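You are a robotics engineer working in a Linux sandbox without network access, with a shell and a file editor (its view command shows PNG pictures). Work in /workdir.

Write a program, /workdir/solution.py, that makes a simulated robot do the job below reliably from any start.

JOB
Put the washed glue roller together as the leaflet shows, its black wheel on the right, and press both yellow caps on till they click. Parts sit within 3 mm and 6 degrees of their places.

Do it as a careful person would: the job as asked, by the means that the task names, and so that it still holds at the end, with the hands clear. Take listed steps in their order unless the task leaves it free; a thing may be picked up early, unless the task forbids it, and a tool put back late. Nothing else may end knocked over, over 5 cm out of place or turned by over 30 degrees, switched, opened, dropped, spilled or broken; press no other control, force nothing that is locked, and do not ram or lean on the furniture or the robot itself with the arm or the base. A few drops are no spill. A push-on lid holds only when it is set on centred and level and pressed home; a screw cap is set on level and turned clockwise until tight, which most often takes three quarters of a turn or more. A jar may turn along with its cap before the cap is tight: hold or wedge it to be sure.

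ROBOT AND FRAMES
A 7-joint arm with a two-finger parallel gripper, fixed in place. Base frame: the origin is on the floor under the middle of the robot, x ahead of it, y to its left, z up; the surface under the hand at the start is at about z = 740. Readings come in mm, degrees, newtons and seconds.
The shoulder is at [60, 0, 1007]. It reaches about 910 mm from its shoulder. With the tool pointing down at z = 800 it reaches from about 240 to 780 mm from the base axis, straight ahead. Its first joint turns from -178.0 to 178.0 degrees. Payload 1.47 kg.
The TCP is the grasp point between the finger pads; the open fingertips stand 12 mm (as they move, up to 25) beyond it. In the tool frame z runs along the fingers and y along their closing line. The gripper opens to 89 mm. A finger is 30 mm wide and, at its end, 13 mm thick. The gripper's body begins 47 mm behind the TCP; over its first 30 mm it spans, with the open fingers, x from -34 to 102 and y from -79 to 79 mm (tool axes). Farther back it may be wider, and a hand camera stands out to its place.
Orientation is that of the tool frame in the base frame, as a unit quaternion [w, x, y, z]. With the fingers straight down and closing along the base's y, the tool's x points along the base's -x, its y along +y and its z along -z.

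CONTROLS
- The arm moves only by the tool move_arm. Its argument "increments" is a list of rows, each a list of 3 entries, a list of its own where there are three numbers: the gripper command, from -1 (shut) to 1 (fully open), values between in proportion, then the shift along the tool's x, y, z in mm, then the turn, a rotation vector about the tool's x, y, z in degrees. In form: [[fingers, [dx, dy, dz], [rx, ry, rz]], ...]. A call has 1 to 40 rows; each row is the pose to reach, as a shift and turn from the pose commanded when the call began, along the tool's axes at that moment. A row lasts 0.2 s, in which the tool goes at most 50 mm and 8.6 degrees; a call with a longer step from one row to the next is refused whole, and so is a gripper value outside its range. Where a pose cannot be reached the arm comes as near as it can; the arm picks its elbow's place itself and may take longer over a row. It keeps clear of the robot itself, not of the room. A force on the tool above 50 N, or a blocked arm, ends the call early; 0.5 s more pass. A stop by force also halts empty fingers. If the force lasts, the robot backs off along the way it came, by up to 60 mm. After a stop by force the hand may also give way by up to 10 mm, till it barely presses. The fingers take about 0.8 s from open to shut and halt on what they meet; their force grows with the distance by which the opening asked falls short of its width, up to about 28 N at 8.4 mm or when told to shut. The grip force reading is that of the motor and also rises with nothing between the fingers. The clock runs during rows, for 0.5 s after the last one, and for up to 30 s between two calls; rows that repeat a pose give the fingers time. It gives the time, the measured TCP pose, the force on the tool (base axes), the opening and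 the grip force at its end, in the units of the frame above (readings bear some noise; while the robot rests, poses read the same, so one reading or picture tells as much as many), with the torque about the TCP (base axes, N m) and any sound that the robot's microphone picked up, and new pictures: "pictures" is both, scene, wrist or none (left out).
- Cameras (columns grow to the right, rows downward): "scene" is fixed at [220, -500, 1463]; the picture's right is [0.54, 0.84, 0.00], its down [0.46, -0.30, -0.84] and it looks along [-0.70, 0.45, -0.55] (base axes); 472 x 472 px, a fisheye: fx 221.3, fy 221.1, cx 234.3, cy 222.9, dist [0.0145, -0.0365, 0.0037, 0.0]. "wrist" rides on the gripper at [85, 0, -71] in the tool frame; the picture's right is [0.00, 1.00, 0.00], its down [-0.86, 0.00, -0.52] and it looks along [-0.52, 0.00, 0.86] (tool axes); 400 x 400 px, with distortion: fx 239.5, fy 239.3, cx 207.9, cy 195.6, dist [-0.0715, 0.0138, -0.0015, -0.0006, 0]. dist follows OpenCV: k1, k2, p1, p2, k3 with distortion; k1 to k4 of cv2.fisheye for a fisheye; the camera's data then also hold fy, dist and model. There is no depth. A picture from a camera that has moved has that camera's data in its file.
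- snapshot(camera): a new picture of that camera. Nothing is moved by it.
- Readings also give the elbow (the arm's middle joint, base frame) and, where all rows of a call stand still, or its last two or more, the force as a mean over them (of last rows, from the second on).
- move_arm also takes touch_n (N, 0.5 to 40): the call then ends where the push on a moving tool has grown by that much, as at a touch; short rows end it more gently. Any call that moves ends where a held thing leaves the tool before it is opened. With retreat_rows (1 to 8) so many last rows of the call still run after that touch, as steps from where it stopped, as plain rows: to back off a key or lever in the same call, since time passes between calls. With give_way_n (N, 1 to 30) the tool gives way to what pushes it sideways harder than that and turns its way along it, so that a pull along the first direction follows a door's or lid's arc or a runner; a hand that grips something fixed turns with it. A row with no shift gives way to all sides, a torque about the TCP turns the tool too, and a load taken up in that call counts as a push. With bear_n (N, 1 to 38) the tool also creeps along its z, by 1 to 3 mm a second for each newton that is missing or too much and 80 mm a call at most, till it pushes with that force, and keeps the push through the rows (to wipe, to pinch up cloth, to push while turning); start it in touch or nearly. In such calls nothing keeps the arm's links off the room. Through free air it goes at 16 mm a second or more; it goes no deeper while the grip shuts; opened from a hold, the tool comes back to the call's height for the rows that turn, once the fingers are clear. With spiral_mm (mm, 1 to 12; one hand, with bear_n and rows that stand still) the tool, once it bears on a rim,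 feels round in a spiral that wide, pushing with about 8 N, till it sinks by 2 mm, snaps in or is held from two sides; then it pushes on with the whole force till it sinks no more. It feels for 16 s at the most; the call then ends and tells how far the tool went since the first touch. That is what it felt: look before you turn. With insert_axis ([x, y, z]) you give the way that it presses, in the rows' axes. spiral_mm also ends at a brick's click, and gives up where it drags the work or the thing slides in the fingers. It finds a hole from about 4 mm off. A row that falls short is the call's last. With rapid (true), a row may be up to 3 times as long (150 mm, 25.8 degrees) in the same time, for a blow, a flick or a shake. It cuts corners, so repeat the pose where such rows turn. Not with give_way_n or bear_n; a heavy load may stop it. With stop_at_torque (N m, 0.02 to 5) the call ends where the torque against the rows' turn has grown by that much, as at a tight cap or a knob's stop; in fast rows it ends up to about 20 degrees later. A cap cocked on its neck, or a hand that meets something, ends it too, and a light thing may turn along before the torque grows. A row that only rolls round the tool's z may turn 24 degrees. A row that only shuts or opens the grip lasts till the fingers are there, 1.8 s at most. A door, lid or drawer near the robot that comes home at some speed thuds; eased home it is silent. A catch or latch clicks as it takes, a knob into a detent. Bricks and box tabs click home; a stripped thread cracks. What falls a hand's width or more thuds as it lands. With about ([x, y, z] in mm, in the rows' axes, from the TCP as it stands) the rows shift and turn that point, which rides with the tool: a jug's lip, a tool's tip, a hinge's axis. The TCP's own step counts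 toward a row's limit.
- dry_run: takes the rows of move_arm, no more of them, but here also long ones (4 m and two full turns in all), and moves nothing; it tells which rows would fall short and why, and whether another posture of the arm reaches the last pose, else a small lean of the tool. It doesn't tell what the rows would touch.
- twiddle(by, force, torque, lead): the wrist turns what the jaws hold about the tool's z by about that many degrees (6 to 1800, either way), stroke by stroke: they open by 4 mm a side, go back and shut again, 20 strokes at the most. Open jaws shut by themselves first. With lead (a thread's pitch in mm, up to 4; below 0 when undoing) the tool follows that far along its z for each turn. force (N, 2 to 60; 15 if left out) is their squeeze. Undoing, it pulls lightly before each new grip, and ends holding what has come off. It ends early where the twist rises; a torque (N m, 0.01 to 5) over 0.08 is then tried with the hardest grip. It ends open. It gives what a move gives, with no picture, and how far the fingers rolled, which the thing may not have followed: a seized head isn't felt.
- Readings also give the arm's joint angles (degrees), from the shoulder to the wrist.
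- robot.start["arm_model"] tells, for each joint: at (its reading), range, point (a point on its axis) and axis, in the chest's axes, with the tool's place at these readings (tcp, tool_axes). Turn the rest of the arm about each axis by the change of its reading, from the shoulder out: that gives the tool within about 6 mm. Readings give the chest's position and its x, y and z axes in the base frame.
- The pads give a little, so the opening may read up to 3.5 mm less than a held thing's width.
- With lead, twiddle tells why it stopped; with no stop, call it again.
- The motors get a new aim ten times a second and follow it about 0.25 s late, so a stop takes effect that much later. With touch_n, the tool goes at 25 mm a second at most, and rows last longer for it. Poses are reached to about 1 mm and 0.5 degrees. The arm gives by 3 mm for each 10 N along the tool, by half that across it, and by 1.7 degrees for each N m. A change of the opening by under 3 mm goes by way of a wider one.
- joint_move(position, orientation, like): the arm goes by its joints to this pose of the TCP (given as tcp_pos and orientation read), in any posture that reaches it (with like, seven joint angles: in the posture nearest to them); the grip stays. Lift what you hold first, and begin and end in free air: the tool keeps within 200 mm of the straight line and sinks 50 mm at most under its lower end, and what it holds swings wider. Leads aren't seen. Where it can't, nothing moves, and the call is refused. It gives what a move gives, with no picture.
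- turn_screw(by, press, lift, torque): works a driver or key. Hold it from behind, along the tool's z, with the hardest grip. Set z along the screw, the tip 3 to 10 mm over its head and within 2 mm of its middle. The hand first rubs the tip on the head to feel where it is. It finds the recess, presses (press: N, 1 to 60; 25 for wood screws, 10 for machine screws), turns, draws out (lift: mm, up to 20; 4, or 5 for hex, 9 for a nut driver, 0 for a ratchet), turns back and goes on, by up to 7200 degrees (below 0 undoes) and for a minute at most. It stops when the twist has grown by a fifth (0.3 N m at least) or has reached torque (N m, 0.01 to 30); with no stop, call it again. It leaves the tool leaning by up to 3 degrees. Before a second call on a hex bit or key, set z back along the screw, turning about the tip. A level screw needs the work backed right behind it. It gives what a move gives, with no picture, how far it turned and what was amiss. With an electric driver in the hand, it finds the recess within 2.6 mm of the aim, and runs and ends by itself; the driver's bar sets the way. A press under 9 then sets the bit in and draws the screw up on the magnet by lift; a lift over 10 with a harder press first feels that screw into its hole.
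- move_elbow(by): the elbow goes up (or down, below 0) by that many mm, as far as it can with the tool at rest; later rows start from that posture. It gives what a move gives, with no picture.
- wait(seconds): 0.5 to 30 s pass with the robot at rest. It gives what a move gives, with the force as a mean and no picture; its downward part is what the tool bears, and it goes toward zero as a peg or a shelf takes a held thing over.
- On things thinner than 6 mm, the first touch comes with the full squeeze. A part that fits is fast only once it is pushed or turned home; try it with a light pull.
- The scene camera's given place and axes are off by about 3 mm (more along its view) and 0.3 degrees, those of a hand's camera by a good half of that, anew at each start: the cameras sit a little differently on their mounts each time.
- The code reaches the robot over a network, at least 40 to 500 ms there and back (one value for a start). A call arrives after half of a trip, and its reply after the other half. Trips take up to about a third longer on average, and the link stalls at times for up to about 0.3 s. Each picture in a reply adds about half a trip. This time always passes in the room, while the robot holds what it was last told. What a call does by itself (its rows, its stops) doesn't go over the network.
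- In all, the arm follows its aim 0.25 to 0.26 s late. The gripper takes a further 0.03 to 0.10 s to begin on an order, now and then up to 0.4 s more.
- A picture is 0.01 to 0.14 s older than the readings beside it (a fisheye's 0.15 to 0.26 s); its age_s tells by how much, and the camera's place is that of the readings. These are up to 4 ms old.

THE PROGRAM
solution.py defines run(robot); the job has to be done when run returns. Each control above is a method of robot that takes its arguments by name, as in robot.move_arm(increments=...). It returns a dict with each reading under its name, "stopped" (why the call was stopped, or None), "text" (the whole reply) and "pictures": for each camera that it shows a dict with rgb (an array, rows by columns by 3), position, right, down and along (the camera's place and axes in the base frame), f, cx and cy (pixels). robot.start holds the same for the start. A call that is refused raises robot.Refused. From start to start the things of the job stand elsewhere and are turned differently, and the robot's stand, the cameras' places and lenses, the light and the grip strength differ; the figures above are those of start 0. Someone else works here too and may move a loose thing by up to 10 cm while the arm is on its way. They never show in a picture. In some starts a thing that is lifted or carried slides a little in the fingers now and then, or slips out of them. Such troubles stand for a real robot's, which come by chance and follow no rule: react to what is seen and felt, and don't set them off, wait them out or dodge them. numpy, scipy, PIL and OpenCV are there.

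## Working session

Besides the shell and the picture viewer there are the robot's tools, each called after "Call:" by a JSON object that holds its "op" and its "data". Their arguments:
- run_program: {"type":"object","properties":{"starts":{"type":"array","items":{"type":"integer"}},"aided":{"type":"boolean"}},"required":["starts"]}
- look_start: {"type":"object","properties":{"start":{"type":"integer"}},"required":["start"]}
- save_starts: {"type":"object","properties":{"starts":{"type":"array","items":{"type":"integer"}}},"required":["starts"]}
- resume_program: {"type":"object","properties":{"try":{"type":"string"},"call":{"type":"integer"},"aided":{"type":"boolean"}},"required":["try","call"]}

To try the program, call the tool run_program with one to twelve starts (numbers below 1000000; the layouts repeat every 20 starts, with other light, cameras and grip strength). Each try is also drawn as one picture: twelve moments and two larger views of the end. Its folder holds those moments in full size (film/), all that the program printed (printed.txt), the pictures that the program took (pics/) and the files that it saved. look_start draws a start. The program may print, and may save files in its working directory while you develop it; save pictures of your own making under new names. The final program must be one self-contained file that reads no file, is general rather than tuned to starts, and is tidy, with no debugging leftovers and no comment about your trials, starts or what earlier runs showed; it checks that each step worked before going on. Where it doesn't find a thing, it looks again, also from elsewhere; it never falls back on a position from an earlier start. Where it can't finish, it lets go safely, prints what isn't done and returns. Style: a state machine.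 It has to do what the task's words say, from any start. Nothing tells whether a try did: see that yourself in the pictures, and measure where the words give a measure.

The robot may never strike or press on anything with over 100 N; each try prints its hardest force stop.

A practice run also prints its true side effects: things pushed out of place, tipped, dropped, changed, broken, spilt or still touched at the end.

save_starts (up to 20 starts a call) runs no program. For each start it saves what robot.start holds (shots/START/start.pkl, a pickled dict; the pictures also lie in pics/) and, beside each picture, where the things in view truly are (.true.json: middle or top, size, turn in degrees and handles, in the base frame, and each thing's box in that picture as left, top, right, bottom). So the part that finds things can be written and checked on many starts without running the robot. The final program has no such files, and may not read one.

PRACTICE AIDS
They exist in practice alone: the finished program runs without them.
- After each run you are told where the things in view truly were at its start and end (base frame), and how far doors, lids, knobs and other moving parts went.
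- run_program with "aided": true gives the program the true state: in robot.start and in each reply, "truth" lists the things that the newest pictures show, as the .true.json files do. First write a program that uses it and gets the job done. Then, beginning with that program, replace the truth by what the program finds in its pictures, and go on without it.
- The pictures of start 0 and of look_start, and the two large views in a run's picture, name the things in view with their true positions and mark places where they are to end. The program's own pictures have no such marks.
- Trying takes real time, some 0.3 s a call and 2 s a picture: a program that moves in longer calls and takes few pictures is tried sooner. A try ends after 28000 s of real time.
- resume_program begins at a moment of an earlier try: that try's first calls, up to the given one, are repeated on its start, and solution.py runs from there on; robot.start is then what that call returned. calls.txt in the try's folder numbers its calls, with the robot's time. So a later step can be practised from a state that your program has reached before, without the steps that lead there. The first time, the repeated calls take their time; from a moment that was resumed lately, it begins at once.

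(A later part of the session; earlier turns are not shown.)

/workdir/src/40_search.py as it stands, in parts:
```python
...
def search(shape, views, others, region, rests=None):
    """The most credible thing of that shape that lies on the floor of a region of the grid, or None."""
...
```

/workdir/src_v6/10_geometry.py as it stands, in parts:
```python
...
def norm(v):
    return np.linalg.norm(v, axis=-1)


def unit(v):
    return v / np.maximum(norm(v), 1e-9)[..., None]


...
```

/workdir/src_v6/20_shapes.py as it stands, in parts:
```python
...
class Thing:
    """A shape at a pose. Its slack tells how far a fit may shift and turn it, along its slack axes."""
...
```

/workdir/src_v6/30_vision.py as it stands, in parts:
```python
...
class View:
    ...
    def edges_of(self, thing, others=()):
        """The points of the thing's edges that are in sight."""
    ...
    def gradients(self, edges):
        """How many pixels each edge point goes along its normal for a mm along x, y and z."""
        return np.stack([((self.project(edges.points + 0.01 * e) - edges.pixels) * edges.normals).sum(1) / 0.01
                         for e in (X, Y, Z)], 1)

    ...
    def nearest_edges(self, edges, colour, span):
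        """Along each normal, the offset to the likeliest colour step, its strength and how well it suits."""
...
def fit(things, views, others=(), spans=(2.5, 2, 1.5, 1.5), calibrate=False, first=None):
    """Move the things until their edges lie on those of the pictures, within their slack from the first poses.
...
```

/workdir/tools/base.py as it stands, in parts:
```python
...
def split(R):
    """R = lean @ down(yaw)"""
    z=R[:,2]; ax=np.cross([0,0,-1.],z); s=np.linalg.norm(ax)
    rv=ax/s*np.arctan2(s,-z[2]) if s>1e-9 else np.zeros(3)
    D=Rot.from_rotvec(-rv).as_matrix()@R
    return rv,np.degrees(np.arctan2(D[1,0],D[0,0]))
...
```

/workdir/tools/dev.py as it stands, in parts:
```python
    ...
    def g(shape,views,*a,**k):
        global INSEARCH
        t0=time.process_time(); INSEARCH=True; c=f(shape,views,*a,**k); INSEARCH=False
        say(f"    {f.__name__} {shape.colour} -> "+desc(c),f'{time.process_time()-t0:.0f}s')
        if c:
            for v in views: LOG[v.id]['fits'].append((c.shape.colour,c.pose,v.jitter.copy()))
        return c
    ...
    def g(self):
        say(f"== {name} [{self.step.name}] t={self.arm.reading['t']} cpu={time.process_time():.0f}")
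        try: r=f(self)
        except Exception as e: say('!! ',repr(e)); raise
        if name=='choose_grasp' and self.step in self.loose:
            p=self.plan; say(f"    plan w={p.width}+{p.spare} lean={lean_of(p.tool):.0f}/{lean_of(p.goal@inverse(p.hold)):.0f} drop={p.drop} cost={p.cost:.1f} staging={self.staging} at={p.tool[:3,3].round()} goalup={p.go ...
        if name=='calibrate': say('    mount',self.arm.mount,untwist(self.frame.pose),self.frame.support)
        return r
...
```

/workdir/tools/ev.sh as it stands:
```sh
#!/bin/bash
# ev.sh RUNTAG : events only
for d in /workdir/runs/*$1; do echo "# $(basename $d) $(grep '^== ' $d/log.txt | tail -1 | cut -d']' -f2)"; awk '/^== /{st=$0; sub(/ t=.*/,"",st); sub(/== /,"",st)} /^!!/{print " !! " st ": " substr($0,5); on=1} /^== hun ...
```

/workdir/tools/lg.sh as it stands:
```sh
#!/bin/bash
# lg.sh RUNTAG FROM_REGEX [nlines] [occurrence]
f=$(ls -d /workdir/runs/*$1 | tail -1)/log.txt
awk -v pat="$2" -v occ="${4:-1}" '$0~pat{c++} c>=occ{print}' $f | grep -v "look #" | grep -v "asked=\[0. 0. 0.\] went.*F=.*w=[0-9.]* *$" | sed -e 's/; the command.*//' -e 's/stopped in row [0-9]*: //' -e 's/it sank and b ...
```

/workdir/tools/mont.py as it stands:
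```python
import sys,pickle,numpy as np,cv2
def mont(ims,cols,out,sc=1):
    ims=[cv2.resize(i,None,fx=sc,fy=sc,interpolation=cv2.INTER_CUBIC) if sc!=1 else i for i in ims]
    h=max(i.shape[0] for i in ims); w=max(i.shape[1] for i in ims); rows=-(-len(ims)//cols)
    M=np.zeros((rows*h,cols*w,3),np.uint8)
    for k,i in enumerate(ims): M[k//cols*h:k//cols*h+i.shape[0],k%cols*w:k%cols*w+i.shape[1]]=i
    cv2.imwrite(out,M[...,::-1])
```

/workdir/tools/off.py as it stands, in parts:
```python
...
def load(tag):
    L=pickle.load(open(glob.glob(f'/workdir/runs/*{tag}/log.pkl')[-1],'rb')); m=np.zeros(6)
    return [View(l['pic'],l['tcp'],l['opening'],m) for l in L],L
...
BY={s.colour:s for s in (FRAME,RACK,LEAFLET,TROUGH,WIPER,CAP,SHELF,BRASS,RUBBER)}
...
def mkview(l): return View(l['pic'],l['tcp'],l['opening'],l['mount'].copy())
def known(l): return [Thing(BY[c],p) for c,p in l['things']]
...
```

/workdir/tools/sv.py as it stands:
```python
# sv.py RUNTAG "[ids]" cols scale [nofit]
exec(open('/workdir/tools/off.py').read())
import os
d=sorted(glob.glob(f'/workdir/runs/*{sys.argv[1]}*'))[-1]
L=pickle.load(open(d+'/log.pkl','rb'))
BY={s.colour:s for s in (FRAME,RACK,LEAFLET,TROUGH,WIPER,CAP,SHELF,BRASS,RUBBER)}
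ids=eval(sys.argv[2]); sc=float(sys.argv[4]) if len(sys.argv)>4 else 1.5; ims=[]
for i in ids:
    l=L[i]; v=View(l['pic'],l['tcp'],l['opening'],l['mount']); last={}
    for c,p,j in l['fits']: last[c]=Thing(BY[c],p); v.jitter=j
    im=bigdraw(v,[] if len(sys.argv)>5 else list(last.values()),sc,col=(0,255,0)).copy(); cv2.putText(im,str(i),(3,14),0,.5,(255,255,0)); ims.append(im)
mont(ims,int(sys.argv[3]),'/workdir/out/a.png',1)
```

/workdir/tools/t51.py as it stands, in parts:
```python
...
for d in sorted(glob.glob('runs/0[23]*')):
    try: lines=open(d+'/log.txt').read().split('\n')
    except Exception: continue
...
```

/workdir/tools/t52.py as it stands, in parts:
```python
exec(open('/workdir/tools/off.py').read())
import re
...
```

Call:
{"op": "run_program", "data": {"starts": [231,151,221,141], "aided": true}}

```text
start 231: the program ran to its end; ended at 414 s after 261 calls; force stops 0; side effects: none; picture: runs/032_start231/film.png
truly, at the start (base frame, mm): roller frame middle [359.0, 425.0, 793.0], turned 41.0 degrees; glue trough middle [177.0, 544.0, 754.0], turned -61.0 degrees; glue wiper middle [578.0, 308.0, 774.0], turned -48.0 degrees; brass roller middle [490.0, 208.0, 778.0], turned -45.0 degrees; rubber roller middle [540.0, 271.0, 774.0], turned -45.0 degrees; feed shelf middle [238.0, 670.0, 745.0], turned -115.0 degrees; bearing cap middle [384.0, 738.0, 750.0], turned -120.0 degrees; bearing cap middle [315.0, 557.0, 750.0], turned -127.0 degrees
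truly, at the end (base frame, mm): roller frame middle [359.0, 425.0, 793.0], turned 41.0 degrees; glue trough middle [349.0, 434.0, 766.0], turned -139.0 degrees; glue wiper middle [334.0, 454.0, 814.0], turned 41.0 degrees; brass roller middle [357.0, 441.0, 796.0], turned 41.0 degrees; rubber roller middle [350.0, 436.0, 828.0], turned 41.0 degrees; feed shelf middle [386.0, 393.0, 811.0], turned -139.0 degrees; bearing cap middle [404.0, 483.0, 849.0], turned -139.0 degrees; bearing cap middle [296.0, 388.0, 849.0], turned -139.0 degrees; roller leaflet middle [609.0, 589.0, 873.0], turned -40.0 degrees
The glue roller is put together.

start 151: the program ran to its end; ended at 571 s after 274 calls; force stops 0; side effects: none; picture: runs/032_start151/film.png
truly, at the start (base frame, mm): roller frame middle [359.0, 425.0, 793.0], turned 41.0 degrees; glue trough middle [177.0, 544.0, 754.0], turned -61.0 degrees; glue wiper middle [578.0, 308.0, 774.0], turned -48.0 degrees; brass roller middle [490.0, 208.0, 778.0], turned -45.0 degrees; rubber roller middle [540.0, 271.0, 774.0], turned -45.0 degrees; feed shelf middle [238.0, 670.0, 745.0], turned -115.0 degrees; bearing cap middle [384.0, 738.0, 750.0], turned -120.0 degrees; bearing cap middle [315.0, 557.0, 750.0], turned -127.0 degrees
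truly, at the end (base frame, mm): roller frame middle [359.0, 425.0, 793.0], turned 41.0 degrees; glue trough middle [350.0, 435.0, 766.0], turned -139.0 degrees; glue wiper middle [334.0, 454.0, 814.0], turned 41.0 degrees; brass roller middle [357.0, 441.0, 796.0], turned 41.0 degrees; rubber roller middle [349.0, 436.0, 828.0], turned 41.0 degrees; feed shelf middle [387.0, 393.0, 811.0], turned -138.0 degrees; bearing cap middle [404.0, 483.0, 849.0], turned -139.0 degrees; bearing cap middle [296.0, 388.0, 849.0], turned -139.0 degrees; roller leaflet middle [608.0, 589.0, 873.0], turned -40.0 degrees
right cap: it has turned in the fingers
The glue roller is put together.

start 221: the program ran to its end; ended at 476 s after 284 calls; force stops 0; side effects: none; picture: runs/032_start221/film.png
truly, at the start (base frame, mm): roller frame middle [416.0, 96.0, 793.0], turned -80.0 degrees; glue trough middle [335.0, 295.0, 754.0], turned -117.0 degrees; glue wiper middle [458.0, -143.0, 765.0], turned -79.0 degrees; brass roller middle [344.0, -149.0, 778.0], turned -90.0 degrees; rubber roller middle [424.0, -140.0, 774.0], turned -90.0 degrees; feed shelf middle [433.0, 305.0, 745.0], turned -90.0 degrees; metal spacer middle [462.0, -459.0, 755.0], turned -90.0 degrees; letter o block middle [398.0, -459.0, 757.0], turned -90.0 degrees; letter w block middle [334.0, -459.0, 757.0], turned -88.0 degrees; letter f block middle [462.0, -515.0, 757.0], turned -89.0 degrees; letter a block middle [398.0, -515.0, 757.0], turned -90.0 degrees; letter e block middle [334.0, -515.0, 757.0], turned -87.0 degrees; letter u block middle [462.0, -571.0, 757.0], turned -89.0 degrees; letter e block middle [398.0, -571.0, 757.0], turned -88.0 degrees
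truly, at the end (base frame, mm): roller frame middle [416.0, 96.0, 793.0], turned -80.0 degrees; glue trough middle [428.0, 98.0, 766.0], turned 100.0 degrees; glue wiper middle [454.0, 103.0, 814.0], turned -80.0 degrees; brass roller middle [431.0, 89.0, 796.0], turned -80.0 degrees; rubber roller middle [429.0, 99.0, 828.0], turned -80.0 degrees; feed shelf middle [374.0, 88.0, 811.0], turned -80.0 degrees; bearing cap middle [442.0, 27.0, 849.0], turned 100.0 degrees; bearing cap middle [416.0, 169.0, 849.0], turned -80.0 degrees; roller leaflet middle [664.0, 200.0, 873.0], turned -93.0 degrees
right cap: it is not where it was
The glue roller is put together.

start 141: the program ran to its end; ended at 535 s after 213 calls; force stops 0; side effects: none; picture: runs/032_start141/film.png
truly, at the start (base frame, mm): roller frame middle [416.0, 96.0, 793.0], turned -80.0 degrees; glue trough middle [335.0, 295.0, 754.0], turned -117.0 degrees; glue wiper middle [458.0, -143.0, 765.0], turned -79.0 degrees; brass roller middle [344.0, -149.0, 778.0], turned -90.0 degrees; rubber roller middle [424.0, -140.0, 774.0], turned -90.0 degrees; feed shelf middle [433.0, 305.0, 745.0], turned -90.0 degrees; bearing cap middle [492.0, 397.0, 750.0], turned 66.0 degrees; bearing cap middle [517.0, 327.0, 750.0], turned 44.0 degrees; roller leaflet middle [664.0, 200.0, 873.0], turned -93.0 degrees
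truly, at the end (base frame, mm): roller frame middle [416.0, 96.0, 793.0], turned -80.0 degrees; glue trough middle [437.0, -311.0, 804.0], turned -121.0 degrees; glue wiper middle [458.0, -143.0, 765.0], turned -79.0 degrees; brass roller middle [344.0, -149.0, 778.0], turned -90.0 degrees; rubber roller middle [424.0, -140.0, 774.0], turned -90.0 degrees; feed shelf middle [433.0, 305.0, 745.0], turned -90.0 degrees
trough: it slipped out of the fingers
trough: it is not where it was
trough: the hand has no room to grip it
trough: the hand has no room to grip it
trough: the hand has no room to grip it
trough: the hand has no room to grip it
trough: the hand has no room to grip it
trough: the hand has no room to grip it
trough: the hand has no room to grip it
trough: the hand has no room to grip it
trough: the hand has no room to grip it
Not done: trough, wiper, brass roller, rubber roller, right cap, left cap, shelf
```

```bash
cd /workdir && tools/lg.sh 032_start141 "== locate .trough" 50; tools/ev.sh 032_start151; tools/ev.sh 032_start221
```

```text
== locate [trough] t=40.0 cpu=11
 inspect #11 [335.4 295.1 754.3] up=[-0. -0. 1.] sup=0.95 cr=0.92 cl=0.51 TRUE ([335.0, 295.0, 754.0], 0)
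== choose_grasp [trough] t=54.7 cpu=11
 misfit 218.9 mm 36.7 deg [-94. 197.3 -12.3]
 plan w=56+20 lean=12/12 drop=0 cost=1.7 staging=False at=[335. 294. 778.] goalup=[-0. 0. 1.]
== pick [trough] t=54.7 cpu=12
 fit grey [12] moved=[-1.1 0.2 0.9 -0. 0. -0.1] sup=1.00/232 cr=0.93 cl=0.54
 mv t=64.2 {touch_n: 5} asked=[4.6 8.3 -47.7] went=[6.1 7.5 -48.1] F=[-0.6, 0.5, -0.9] w=76.1 
 fit grey [13] moved=[1.1 -0.4 0.3 -0. 0. 0.1] sup=0.90/232 cr=0.84 cl=0.46
 mv t=66.4 {touch_n: 5} asked=[1.7 3.9 -21.3] went=[2.8 4.2 -20.7] F=[0.6, 1.0, 0.0] w=76.1 
 mv t=71.0 {give_way_n: 3, touch_n: 20} asked=[0. 0. 45.] went=[-1.3 0.7 43.1] F=[0.3, 0.1, -0.5] w=56.0 lift=32.3 
 hand #14 [-1.2 0.3 1.1 -0.1 -0.6 0.1] sup=0.78 cl=0.38
== carry [trough] t=71.0 cpu=12
 mv t=77.7 {} asked=[89.9 -197.3 2.5] went=[85.1 -195.4 4.9] F=[-0.6, 0.3, -0.3] w=0.0 lift=125.3 the held thing left the tool
!! Trouble(it slipped out of the fingers)
== recover [trough] t=77.7 cpu=12
== locate [trough] t=77.7 cpu=12
 inspect #16 [419.2 97.2 762.4] up=[-0.13 0.03 -0.99] sup=0.24 cr=0.06 cl=0.11 TRUE ([370.0, 115.0, 790.0], 122)
== hunt [trough] t=86.3 cpu=13
 fit grey [15, 16] moved=[4.2 -6.8 0. -0. -0. 8.6] sup=0.22/330 cr=0.02 cl=0.08
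 fit grey [15, 16] moved=[-2.5 6.8 -15.1 -7.9 4.9 -8.1] sup=0.38/363 cr=0.06 cl=0.13
 search grey -> [338.3 61.7 763.8] up=[-0. -0. -1.] sup=0.49 cr=0.42 cl=0.23 9s
 inspect #18 [348.7 58.1 764.] up=[0. 0. -1.] sup=0.41 cr=0.33 cl=0.20 TRUE ([370.0, 115.0, 790.0], 122)
 search grey -> [380.8 121.4 778.1] up=[-0. 1. 0.] sup=0.56 cr=0.38 cl=0.28 11s
 inspect #23 [375. 118.1 785.2] up=[0.02 0.96 -0.27] sup=0.53 cr=0.43 cl=0.30 TRUE ([370.0, 115.0, 790.0], 122)
 search_askew grey -> [370.3 115.4 790.4] up=[0.02 0.86 -0.52] sup=0.89 cr=0.79 cl=0.53 31s
 inspect #25 [370.3 115.3 790.3] up=[0.02 0.86 -0.52] sup=0.90 cr=0.80 cl=0.53 TRUE ([370.0, 115.0, 790.0], 122)
== choose_grasp [trough] t=177.0 cpu=67
 misfit 66.0 mm 123.7 deg [-59.1 17.5 23.7]
 plan w=28+20 lean=65/29 drop=0 cost=50.6 staging=True at=[338. 159. 798.] goalup=[1. 0. 0.]
== pick [trough] t=177.0 cpu=68
 fit grey [26] moved=[0.6 0.7 0. -0. -0.1 0.1] sup=0.91/124 cr=0.44 cl=0.60
 fit grey [26] moved=[-1.6 1.5 0.7 1.1 0.1 0.8] sup=0.98/122 cr=0.49 cl=0.62
 mv t=190.8 {touch_n: 5} asked=[18. -38.5 -22.4] went=[17.6 -40.4 -22.3] F=[-0.5, -1.0, 0.1] w=48.0 
 fit grey [27] moved=[-0.5 -0.6 -0. -0. 0. -0.] sup=0.85/124 cr=0.36 cl=0.47
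 fit grey [27] moved=[-1.4 0.8 0.3 1. 0.1 0.9] sup=0.89/94 cr=0.36 cl=0.47
 mv t=193.1 {touch_n: 5} asked=[8.1 -17. -9.] went=[7.3 -16.2 -9.9] F=[0.8, 0.4, -0.4] w=48.0 
 mv t=197.6 {give_way_n: 3, touch_n: 20} asked=[0. 0. 45.] went=[-0.8 0.9 43.8] F=[-1.5, -2.6, -1.0] w=27.5 lift=30.8 
 hand #28 SLID [0. 6.3 -0. 0.9 0.7 -1.] sup=0.92 cl=0.57
== set_down [trough] t=197.6 cpu=69
 mv t=209.5 {touch_n: 3} asked=[0. 0. -30.] went=[0.3 -1.6 -23.] F=[0.0, 0.2, -0.1] w=27.5 lift=1.5 TOUCH
 mv t=214.3 {give_way_n: 3, touch_n: 20} asked=[-0. 0. 40.] went=[1.2 1.1 40.3] F=[0.0, 0.0, 0.3] w=32.4 
== locate [trough] t=214.3 cpu=69
 inspect #30 [435.4 -310.5 805.9] up=[1. -0.02 -0.] sup=0.61 cr=0.42 cl=0.32 TRUE ([437.0, -311.0, 804.0], 90)
== hunt [trough] t=221.8 cpu=69
 fit grey [29, 30] moved=[0.8 -4.4 -0. 0. 0. -0.6] sup=0.72/25 cr=0.03 cl=0.17
 fit grey [29, 30] moved=[0.2 -1.3 -3.5 0.7 1.8 -0.1] sup=0.67/30 cr=0.03 cl=0.16
 search grey -> [434.1 -309.1 803.7] up=[-1. 0. -0.] sup=0.60 cr=0.47 cl=0.24 9s
 inspect #32 [435.6 -310.2 804.2] up=[-1. 0.01 -0.01] sup=0.55 cr=0.38 cl=0.29 TRUE ([437.0, -311.0, 804.0], 90)
 search grey -> [623.5 -602.3 753.5] up=[0. -0. -1.] sup=0.73 cr=0.57 cl=0.37 2s
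# 032_start151  t=567.5 cpu=39
 !! pick [right cap]: ('it has turned in the fingers')
 inspect #55 [280.6 513.6 749.8] up=[0. 0. 1.] sup=0.92 cr=0.84 cl=0.56 TRUE ([281, 514, 750], 0)
 plan w=20+20 lean=0/0 drop=0 cost=0.0 staging=False at=[281. 514. 771.] goalup=[0. 0. 1.]
# 032_start221  t=473.8 cpu=43
 search blue -> [458.2 -142.5 766.1] up=[-0. 0.74 0.67] sup=0.97 cr=0.94 cl=0.66 3s
 inspect #25 [457.8 -141.8 766.] up=[-0. 0.74 0.67] sup=0.95 cr=0.92 cl=0.61 TRUE ([458, -143, 765], 51)
 plan w=32+20 lean=24/24 drop=0 cost=9.9 staging=False at=[454. -143. 799.] goalup=[-0. 0. 1.]
 !! pick [right cap]: ('it is not where it was')
 inspect #62 [491.7 396.7 749.8] up=[-1. -0. 0.] sup=0.00 cr=0.00 cl=0.02 TRUE ([517, 327, 750], 0)
 search yellow -> [421.7 427.9 749.9] up=[0. -0. 1.] sup=0.87 cr=0.80 cl=0.48 0s
 inspect #64 [421.8 427.3 749.9] up=[0. -0. 1.] sup=0.86 cr=0.82 cl=0.47 TRUE ([422, 427, 750], 0)
 plan w=20+20 lean=0/0 drop=0 cost=0.0 staging=False at=[422. 427. 771.] goalup=[0. -0. 1.]
```

View /workdir/runs/032_start141/film.png

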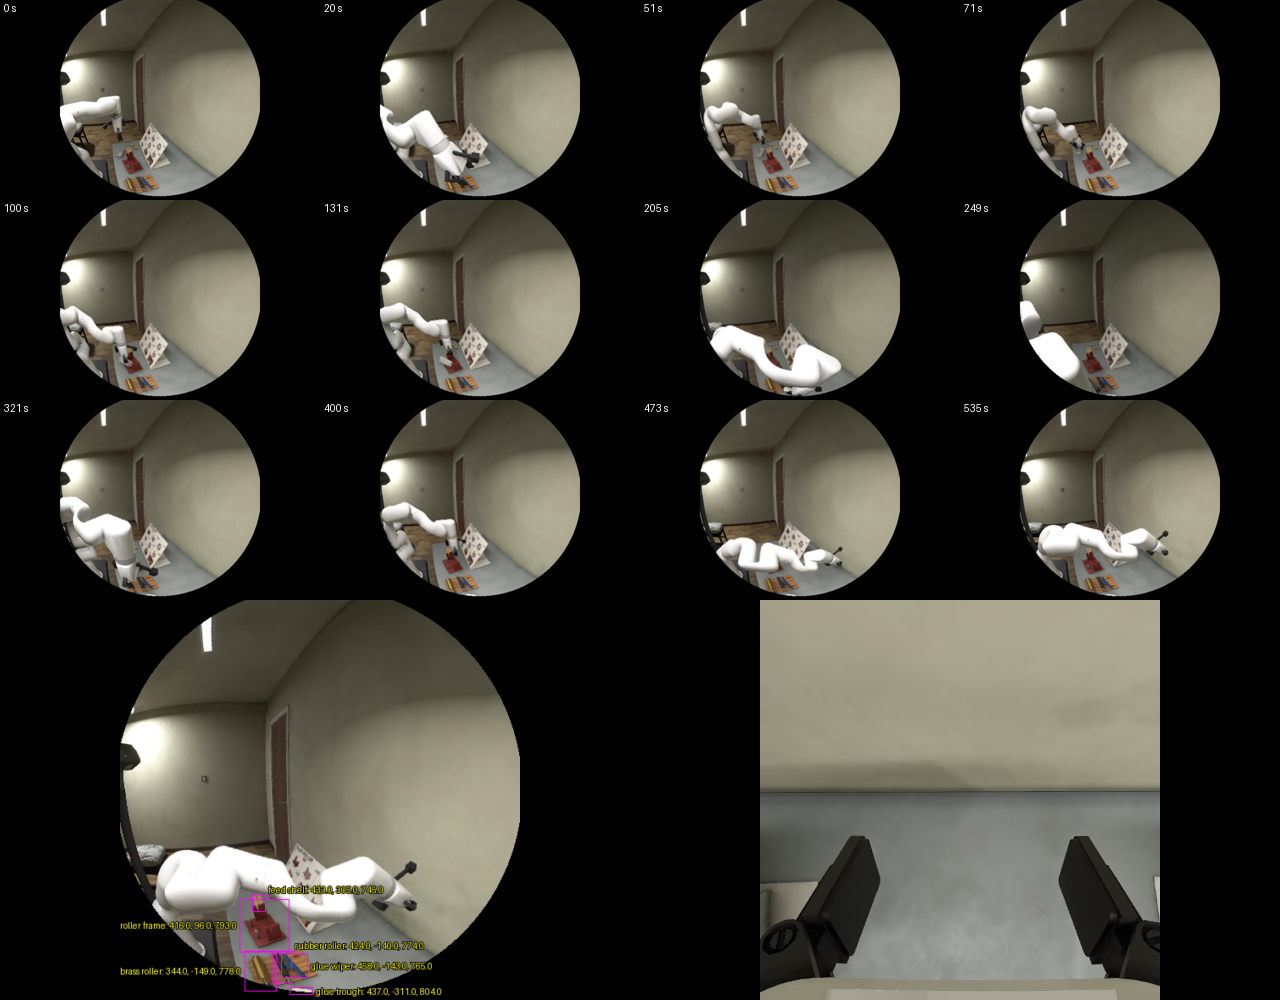

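```bash
cd /workdir && tools/lg.sh 032_start141 "== hunt .trough" 60 2 | grep -v "fit grey"; python3 tools/sv.py 032_start141 "[29,30,31,32,33,34,35,36,37]" 3 1.2
```

```text
== hunt [trough] t=221.8 cpu=69
 search grey -> [434.1 -309.1 803.7] up=[-1. 0. -0.] sup=0.60 cr=0.47 cl=0.24 9s
 inspect #32 [435.6 -310.2 804.2] up=[-1. 0.01 -0.01] sup=0.55 cr=0.38 cl=0.29 TRUE ([437.0, -311.0, 804.0], 90)
 search grey -> [623.5 -602.3 753.5] up=[0. -0. -1.] sup=0.73 cr=0.57 cl=0.37 2s
 inspect #37 [629.1 -611.3 753.7] up=[-0. 0. -1.] sup=0.63 cr=0.49 cl=0.30 TRUE ([437.0, -311.0, 804.0], 90)
 search_askew grey -> [435.8 -310.5 805.8] up=[1. -0.01 0.] sup=0.62 cr=0.44 cl=0.32 63s
 inspect #39 [436. -310.5 805.8] up=[1. -0.01 0.] sup=0.61 cr=0.43 cl=0.31 TRUE ([437.0, -311.0, 804.0], 90)
 search_askew grey -> [659.6 -303.5 896.6] up=[-0.43 0.28 0.86] sup=0.77 cr=0.74 cl=0.27 55s
 inspect #43 [653.2 -312.7 908.3] up=[-0.46 -0.16 -0.87] sup=0.11 cr=0.11 cl=0.07 TRUE ([437.0, -311.0, 804.0], 90)
!! Trouble(it is not where it was)
== recover [trough] t=367.1 cpu=203
== survey [trough] t=367.1 cpu=203
 search red -> [428.5 98. 740.2] up=[0. -0. 1.] sup=0.83 cr=0.81 cl=0.42 2s
== calibrate [trough] t=389.1 cpu=206
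 fit red [50, 51, 52, 53] moved=[0.6 -0.3 0.4 0.1 0. 0.] sup=0.88/2575 cr=0.87 cl=0.49
 mount [-0.02 0.13 2.91 -0.2 -0.15 -0.1] [429.24 97.67 740.65 0.09 -0.03 -79.77] 0.890222
== take_stock [trough] t=406.3 cpu=207
 search yellow -> [491.6 397.2 749.8] up=[0. -0. 1.] sup=0.91 cr=0.72 cl=0.54 0s
 search yellow -> [517. 326.8 749.9] up=[0. -0. 1.] sup=0.76 cr=0.57 cl=0.47 0s
 search beech -> [432. 304.8 744.8] up=[-0. 0. 1.] sup=0.96 cr=0.91 cl=0.63 1s
 search grey -> [986.2 -20.1 754.] up=[-0. 0. 1.] sup=0.27 cr=0.25 cl=0.10 2s
 search grey -> [951.1 -33.3 753.5] up=[-0. -0. -1.] sup=0.51 cr=0.46 cl=0.18 7s
== locate [trough] t=406.3 cpu=219
 inspect #55 [974.4 -26.4 762.7] up=[0.05 0.23 -0.97] sup=0.90 cr=0.59 cl=0.30 TRUE ([437.0, -311.0, 804.0], 90)
== choose_grasp [trough] t=434.2 cpu=219
 misfit 559.1 mm 166.5 deg [545.2 -124. -3.9]
!! Trouble(the hand has no room to grip it)
== recover [trough] t=434.2 cpu=220
== hunt [trough] t=434.2 cpu=220
 search grey -> [973.5 -89.7 753.5] up=[0. 0. -1.] sup=0.85 cr=0.73 cl=0.29 4s
 inspect #57 [974.9 -90.7 753.6] up=[0. 0. -1.] sup=0.72 cr=0.64 cl=0.27 TRUE ([437.0, -311.0, 804.0], 90)
== choose_grasp [trough] t=448.8 cpu=225
 misfit 577.4 mm 179.8 deg [545.7 -188.4 -13.]
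!! Trouble(the hand has no room to grip it)
== recover [trough] t=448.8 cpu=225
 mv t=451.6 {give_way_n: 3, touch_n: 20} asked=[0. -0. 11.] went=[0.7 0. 9.3] F=[0.0, 0.5, -0.2] w=88.7 
== locate [trough] t=451.6 cpu=225
 inspect #59 [975.1 -86.1 753.6] up=[0. 0. -1.] sup=0.92 cr=0.75 cl=0.41 TRUE ([437.0, -311.0, 804.0], 90)
== choose_grasp [trough] t=460.0 cpu=226
 misfit 576.1 mm 180.0 deg [545.9 -183.8 -13.]
!! Trouble(the hand has no room to grip it)
== recover [trough] t=460.0 cpu=227
 mv t=463.1 {give_way_n: 3, touch_n: 20} asked=[-7.9 1. 13.1] went=[-7.1 0.6 12.7] F=[0.3, -0.3, -0.5] w=88.7 
== hunt [trough] t=463.1 cpu=227
 search grey -> [925.9 -199.5 767.7] up=[-0. 1. 0.] sup=0.69 cr=0.63 cl=0.36 4s
 inspect #61 [919.4 -191. 770.7] up=[-0.04 1. 0.01] sup=0.29 cr=0.26 cl=0.15 TRUE ([437.0, -311.0, 804.0], 90)
 search grey -> [975. -213.7 753.5] up=[-0. 0. -1.] sup=0.64 cr=0.57 cl=0.30 9s
 inspect #66 [975.3 -209.2 753.5] up=[-0. -0. -1.] sup=0.76 cr=0.65 cl=0.33 TRUE ([437.0, -311.0, 804.0], 90)
== choose_grasp [trough] t=497.4 cpu=242
 misfit 626.6 mm 179.9 deg [546.1 -306.9 -13.1]
!! Trouble(the hand has no room to grip it)
== recover [trough] t=497.4 cpu=242
== locate [trough] t=497.4 cpu=242
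 inspect #68 [975.2 -204.9 753.6] up=[-0. 0. -1.] sup=0.88 cr=0.77 cl=0.41 TRUE ([437.0, -311.0, 804.0], 90)
```

View /workdir/out/a.png

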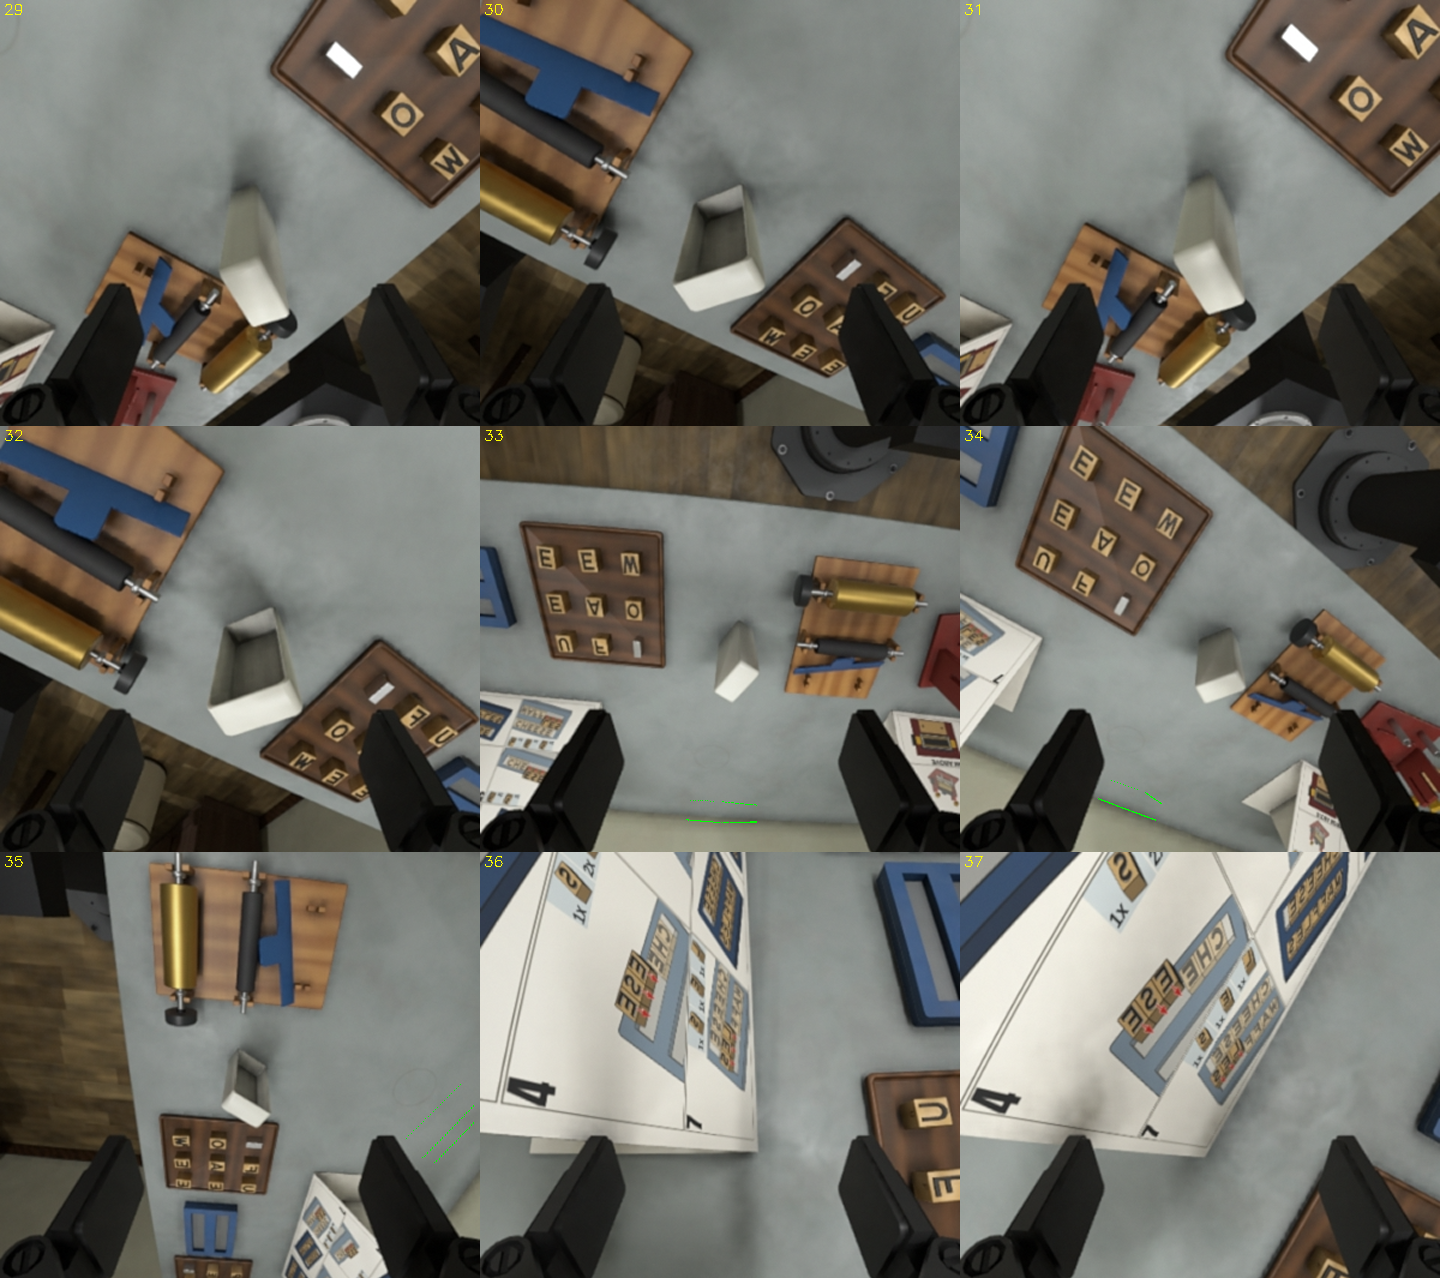

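```bash
cd /workdir && cat > tools/t60.py <<'E'
exec(open('/workdir/tools/off.py').read())
from scipy.linalg import eigvalsh
import re
NAME={'grey':'glue trough','blue':'glue wiper','brass':'brass roller','black':'rubber roller','yellow':'bearing cap','beech':'feed shelf'}
def weakest(thing,views,others,lam=2.0):
    A=np.eye(3)*lam; Fm=np.eye(3)*lam*.7; n=f=0
    for v in views:
        e=v.edges_of(thing,others)
        if len(e.points)<3: continue
        o,s,su=v.nearest_edges(e,thing.shape.colour,1.5)
        ok=np.clip((s-2)/4,0,1)*(np.abs(o)<0.9); g=unit(v.gradients(e))
        A=A+g.T@g; Fm=Fm+g.T@(g*ok[:,None]); n+=len(o); f+=ok.sum()
    return f/max(n,1),n,eigvalsh(Fm,A)[0]
for tag in sys.argv[1:]:
  for d in sorted(glob.glob(f'/workdir/runs/{tag}')):
    L=pickle.load(open(d+'/log.pkl','rb'))
    for line in open(d+'/log.txt'):
        m=re.match(r'\s+inspect #(\d+) .*sup=(\S+) cr=(\S+)',line)
        if not m or float(m[2])<0.45: continue
        i=int(m[1]); ls=L[i-1:i+1]; vs=[mkview(l) for l in ls]
        cands=[(c,p) for c,p,j in L[i]['fits'] if not j.any() and c in NAME]
        pos=np.array([float(x) for x in re.search(r'\[([^\]]*)\]',line)[1].split()])
        c,p=min(cands,key=lambda x:norm(x[1][:3,3]-pos))
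        t=Thing(BY[c],p); oth=[o for o in known(L[i]) if not(o.shape is t.shape and norm(o.position-t.position)<120)]
        fit([t],vs,oth)
        tr=[x for l in ls for x in l['truth'] or [] if x['name']==NAME[c]]
        err=min([norm(t.position-x['centre']) for x in tr],default=999)
        s,n,w=weakest(t,vs,oth)
        print(d[-13:],i,c,'TRUE ' if err<11 else 'false',f'up={p[2,:3].round(1)} sup={s:.2f}/{n} cr={m[3]} weakest={w:.2f}')
E
export OMP_NUM_THREADS=1 OPENBLAS_NUM_THREADS=1; python3 tools/t60.py '032_*' '031_*'
```

```text
/032_start141 11 grey TRUE  up=[-0. -0.  1.] sup=0.96/540 cr=0.92 weakest=0.91
/032_start141 23 grey TRUE  up=[ 0.   1.  -0.3] sup=0.58/284 cr=0.43 weakest=0.52
/032_start141 25 grey TRUE  up=[ 0.   0.9 -0.5] sup=0.96/155 cr=0.80 weakest=0.82
/032_start141 30 grey TRUE  up=[ 1. -0. -0.] sup=0.61/362 cr=0.42 weakest=0.56
/032_start141 32 grey TRUE  up=[-1.  0. -0.] sup=0.56/362 cr=0.38 weakest=0.52
/032_start141 37 grey false up=[-0.  0. -1.] sup=0.81/144 cr=0.49 weakest=0.66
/032_start141 39 grey TRUE  up=[ 1. -0.  0.] sup=0.65/362 cr=0.43 weakest=0.61
/032_start141 55 grey false up=[ 0.1  0.2 -1. ] sup=0.99/116 cr=0.59 weakest=0.70
/032_start141 57 grey false up=[ 0.  0. -1.] sup=0.92/126 cr=0.64 weakest=0.14
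/032_start141 59 grey false up=[ 0.  0. -1.] sup=0.92/126 cr=0.75 weakest=0.12
/032_start141 66 grey false up=[-0. -0. -1.] sup=0.94/116 cr=0.65 weakest=0.70
/032_start141 68 grey false up=[-0.  0. -1.] sup=0.90/126 cr=0.77 weakest=0.12
/032_start141 69 grey false up=[ 0.  0. -1.] sup=0.79/136 cr=0.65 weakest=0.15
/032_start141 70 grey false up=[ 0.  0. -1.] sup=0.76/136 cr=0.61 weakest=0.15
/032_start141 72 grey false up=[-0.  0. -1.] sup=0.92/126 cr=0.79 weakest=0.13
/032_start141 74 grey false up=[-0.  0. -1.] sup=0.90/126 cr=0.83 weakest=0.12
/032_start151 10 grey TRUE  up=[-0. -0.  1.] sup=0.96/540 cr=0.91 weakest=0.92
/032_start151 21 blue TRUE  up=[-0.  0.  1.] sup=0.93/353 cr=0.71 weakest=0.79
/032_start151 31 brass TRUE  up=[0. 0. 1.] sup=0.85/458 cr=0.60 weakest=0.75
/032_start151 41 black TRUE  up=[0. 0. 1.] sup=0.88/381 cr=0.77 weakest=0.80
/032_start151 50 yellow TRUE  up=[ 0. -0.  1.] sup=0.87/156 cr=0.81 weakest=0.70
/032_start151 55 yellow TRUE  up=[0. 0. 1.] sup=0.92/241 cr=0.84 weakest=0.85
/032_start151 67 yellow TRUE  up=[ 0. -0.  1.] sup=0.99/227 cr=0.84 weakest=0.94
/032_start151 76 beech TRUE  up=[-0. -0.  1.] sup=1.00/387 cr=0.95 weakest=0.98
/032_start221 10 grey TRUE  up=[-0. -0.  1.] sup=0.85/540 cr=0.82 weakest=0.75
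/032_start221 25 blue TRUE  up=[-0.   0.7  0.7] sup=0.95/447 cr=0.92 weakest=0.92
/032_start221 34 brass TRUE  up=[-0.  0.  1.] sup=0.84/467 cr=0.67 weakest=0.76
/032_start221 45 black TRUE  up=[-0.  0.  1.] sup=0.80/381 cr=0.69 weakest=0.67
/032_start221 58 yellow TRUE  up=[ 0. -0.  1.] sup=0.91/241 cr=0.86 weakest=0.82
/032_start221 64 yellow TRUE  up=[ 0. -0.  1.] sup=0.89/241 cr=0.82 weakest=0.84
/032_start221 74 yellow TRUE  up=[0. 0. 1.] sup=0.83/240 cr=0.72 weakest=0.71
/032_start221 84 beech TRUE  up=[0. 0. 1.] sup=0.94/430 cr=0.90 weakest=0.91
/032_start231 9 grey TRUE  up=[-0. -0.  1.] sup=0.96/540 cr=0.91 weakest=0.91
/032_start231 23 blue TRUE  up=[-0.2 -0.4  0.9] sup=0.39/368 cr=0.14 weakest=0.35
/032_start231 25 blue TRUE  up=[ 0. -0.  1.] sup=0.94/341 cr=0.46 weakest=0.84
/032_start231 35 brass TRUE  up=[0. 0. 1.] sup=0.84/465 cr=0.65 weakest=0.76
/032_start231 45 black TRUE  up=[0. 0. 1.] sup=0.89/382 cr=0.77 weakest=0.83
/032_start231 55 yellow TRUE  up=[ 0. -0.  1.] sup=0.92/156 cr=0.83 weakest=0.80
/032_start231 66 yellow TRUE  up=[0. 0. 1.] sup=0.95/212 cr=0.84 weakest=0.91
/032_start231 75 beech TRUE  up=[-0. -0.  1.] sup=1.00/387 cr=0.95 weakest=0.98
/031_start101 16 blue TRUE  up=[-0.   0.7  0.7] sup=0.88/446 cr=0.85 weakest=0.80
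/031_start141 16 blue TRUE  up=[-0.  1.  0.] sup=0.70/440 cr=0.63 weakest=0.24
/031_start141 20 blue TRUE  up=[-0.   1.  -0.1] sup=0.87/404 cr=0.84 weakest=0.83
/031_start141 22 blue TRUE  up=[-0.   1.  -0.1] sup=0.87/403 cr=0.83 weakest=0.78
/031_start141 24 blue TRUE  up=[-0.   1.  -0.1] sup=0.88/407 cr=0.85 weakest=0.80
/031_start141 26 blue TRUE  up=[-0.   1.  -0.1] sup=0.91/399 cr=0.84 weakest=0.85
/031_start141 28 blue TRUE  up=[-0.   1.  -0.1] sup=0.87/399 cr=0.84 weakest=0.76
/031_start141 30 blue TRUE  up=[-0.   1.  -0.1] sup=0.91/397 cr=0.86 weakest=0.85
/031_start141 32 blue TRUE  up=[-0.   1.  -0.1] sup=0.92/396 cr=0.86 weakest=0.87
/031_start141 34 blue TRUE  up=[-0.   1.  -0.1] sup=0.84/406 cr=0.82 weakest=0.66
/031_start141 36 blue TRUE  up=[-0.   1.  -0.1] sup=0.89/396 cr=0.88 weakest=0.83
/031_start141 38 blue TRUE  up=[-0.   1.  -0.1] sup=0.87/396 cr=0.85 weakest=0.77
/031_start141 40 blue TRUE  up=[-0.   1.  -0.1] sup=0.86/388 cr=0.83 weakest=0.81
/031_start161 10 blue false up=[ 0.  -0.4  0.9] sup=0.48/335 cr=0.17 weakest=0.36
/031_start161 12 blue TRUE  up=[-0.   0.8  0.6] sup=0.93/440 cr=0.90 weakest=0.83
/031_start181 13 blue false up=[-0.   1.   0.1] sup=0.69/311 cr=0.20 weakest=0.48
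/031_start181 18 blue TRUE  up=[-0.   0.8  0.6] sup=0.95/448 cr=0.92 weakest=0.90
/031_start221 15 blue TRUE  up=[0.  0.8 0.6] sup=0.92/444 cr=0.89 weakest=0.86
s/031_start81 15 blue TRUE  up=[-0.   0.8  0.6] sup=0.98/448 cr=0.95 weakest=0.95
```

```bash
cd /workdir && python3 - <<'E'
s=open('tools/t60.py').read()
s=s.replace("A=np.eye(3)*lam; Fm=np.eye(3)*lam*.7; n=f=0","A=np.eye(3)*lam; Fm=np.eye(3)*0; n=f=a=b=0")
s=s.replace("n+=len(o); f+=ok.sum()","n+=len(o); f+=ok.sum(); w=(e.normals@np.linalg.eigh(e.normals.T@e.normals)[1][:,0])**2; a+=w@ok; b+=w.sum()")
s=s.replace("eigvalsh(Fm,A)[0]","(eigvalsh(Fm,A)[0],a/(b+4))")
s=s.replace("weakest={w:.2f}","w3={w[0]:.2f} w2={w[1]:.2f}").replace("d[-13:]","d[-3:]")
open('tools/t60.py','w').write(s)
E
export OMP_NUM_THREADS=1 OPENBLAS_NUM_THREADS=1; python3 tools/t60.py '032_*' '031_*' | sed 's/up=\[[^]]*\]//' | awk '{printf "%s%s", $0, (NR%2? "  |  ":"\n")}'
```

```text
141 11 grey TRUE   sup=0.96/540 cr=0.92 w3=0.90 w2=0.97  |  141 23 grey TRUE   sup=0.58/284 cr=0.43 w3=0.49 w2=0.50
141 25 grey TRUE   sup=0.96/155 cr=0.80 w3=0.40 w2=0.78  |  141 30 grey TRUE   sup=0.61/362 cr=0.42 w3=0.54 w2=0.69
141 32 grey TRUE   sup=0.56/362 cr=0.38 w3=0.51 w2=0.61  |  141 37 grey false  sup=0.81/144 cr=0.49 w3=0.37 w2=0.58
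141 39 grey TRUE   sup=0.65/362 cr=0.43 w3=0.59 w2=0.72  |  141 55 grey false  sup=0.99/116 cr=0.59 w3=0.00 w2=0.02
141 57 grey false  sup=0.92/126 cr=0.64 w3=0.01 w2=0.02  |  141 59 grey false  sup=0.92/126 cr=0.75 w3=0.01 w2=0.01
141 66 grey false  sup=0.94/116 cr=0.65 w3=0.01 w2=0.02  |  141 68 grey false  sup=0.90/126 cr=0.77 w3=0.01 w2=0.01
141 69 grey false  sup=0.79/136 cr=0.65 w3=0.01 w2=0.08  |  141 70 grey false  sup=0.76/136 cr=0.61 w3=0.01 w2=0.08
141 72 grey false  sup=0.92/126 cr=0.79 w3=0.01 w2=0.01  |  141 74 grey false  sup=0.90/126 cr=0.83 w3=0.01 w2=0.01
151 10 grey TRUE   sup=0.96/540 cr=0.91 w3=0.92 w2=0.97  |  151 21 blue TRUE   sup=0.93/353 cr=0.71 w3=0.74 w2=0.88
151 31 brass TRUE   sup=0.85/458 cr=0.60 w3=0.74 w2=0.77  |  151 41 black TRUE   sup=0.88/381 cr=0.77 w3=0.73 w2=0.85
151 50 yellow TRUE   sup=0.87/156 cr=0.81 w3=0.39 w2=0.78  |  151 55 yellow TRUE   sup=0.92/241 cr=0.84 w3=0.81 w2=0.93
151 67 yellow TRUE   sup=0.99/227 cr=0.84 w3=0.86 w2=0.93  |  151 76 beech TRUE   sup=1.00/387 cr=0.95 w3=0.93 w2=0.97
221 10 grey TRUE   sup=0.85/540 cr=0.82 w3=0.74 w2=0.74  |  221 25 blue TRUE   sup=0.95/447 cr=0.92 w3=0.87 w2=0.95
221 34 brass TRUE   sup=0.84/467 cr=0.67 w3=0.74 w2=0.77  |  221 45 black TRUE   sup=0.80/381 cr=0.69 w3=0.63 w2=0.67
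221 58 yellow TRUE   sup=0.91/241 cr=0.86 w3=0.76 w2=0.90  |  221 64 yellow TRUE   sup=0.89/241 cr=0.82 w3=0.77 w2=0.90
221 74 yellow TRUE   sup=0.83/240 cr=0.72 w3=0.67 w2=0.87  |  221 84 beech TRUE   sup=0.94/430 cr=0.90 w3=0.90 w2=0.89
231 9 grey TRUE   sup=0.96/540 cr=0.91 w3=0.90 w2=0.97  |  231 23 blue TRUE   sup=0.39/368 cr=0.14 w3=0.17 w2=0.40
231 25 blue TRUE   sup=0.94/341 cr=0.46 w3=0.79 w2=0.84  |  231 35 brass TRUE   sup=0.84/465 cr=0.65 w3=0.75 w2=0.77
231 45 black TRUE   sup=0.89/382 cr=0.77 w3=0.75 w2=0.86  |  231 55 yellow TRUE   sup=0.92/156 cr=0.83 w3=0.38 w2=0.84
231 66 yellow TRUE   sup=0.95/212 cr=0.84 w3=0.84 w2=0.93  |  231 75 beech TRUE   sup=1.00/387 cr=0.95 w3=0.93 w2=0.97
101 16 blue TRUE   sup=0.88/446 cr=0.85 w3=0.75 w2=0.84  |  141 16 blue TRUE   sup=0.70/440 cr=0.63 w3=0.18 w2=0.45
141 20 blue TRUE   sup=0.87/404 cr=0.84 w3=0.77 w2=0.88  |  141 22 blue TRUE   sup=0.87/403 cr=0.83 w3=0.72 w2=0.85
141 24 blue TRUE   sup=0.88/407 cr=0.85 w3=0.75 w2=0.89  |  141 26 blue TRUE   sup=0.91/399 cr=0.84 w3=0.80 w2=0.92
141 28 blue TRUE   sup=0.87/399 cr=0.84 w3=0.70 w2=0.87  |  141 30 blue TRUE   sup=0.91/397 cr=0.86 w3=0.80 w2=0.91
141 32 blue TRUE   sup=0.92/396 cr=0.86 w3=0.82 w2=0.93  |  141 34 blue TRUE   sup=0.84/406 cr=0.82 w3=0.61 w2=0.79
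141 36 blue TRUE   sup=0.89/396 cr=0.88 w3=0.77 w2=0.91  |  141 38 blue TRUE   sup=0.87/396 cr=0.85 w3=0.73 w2=0.84
141 40 blue TRUE   sup=0.86/388 cr=0.83 w3=0.74 w2=0.85  |  161 10 blue false  sup=0.48/335 cr=0.17 w3=0.01 w2=0.38
161 12 blue TRUE   sup=0.93/440 cr=0.90 w3=0.79 w2=0.88  |  181 13 blue false  sup=0.69/311 cr=0.20 w3=0.45 w2=0.55
181 18 blue TRUE   sup=0.95/448 cr=0.92 w3=0.84 w2=0.91  |  221 15 blue TRUE   sup=0.92/444 cr=0.89 w3=0.82 w2=0.85
t81 15 blue TRUE   sup=0.98/448 cr=0.95 w3=0.88 w2=0.94  |  
```

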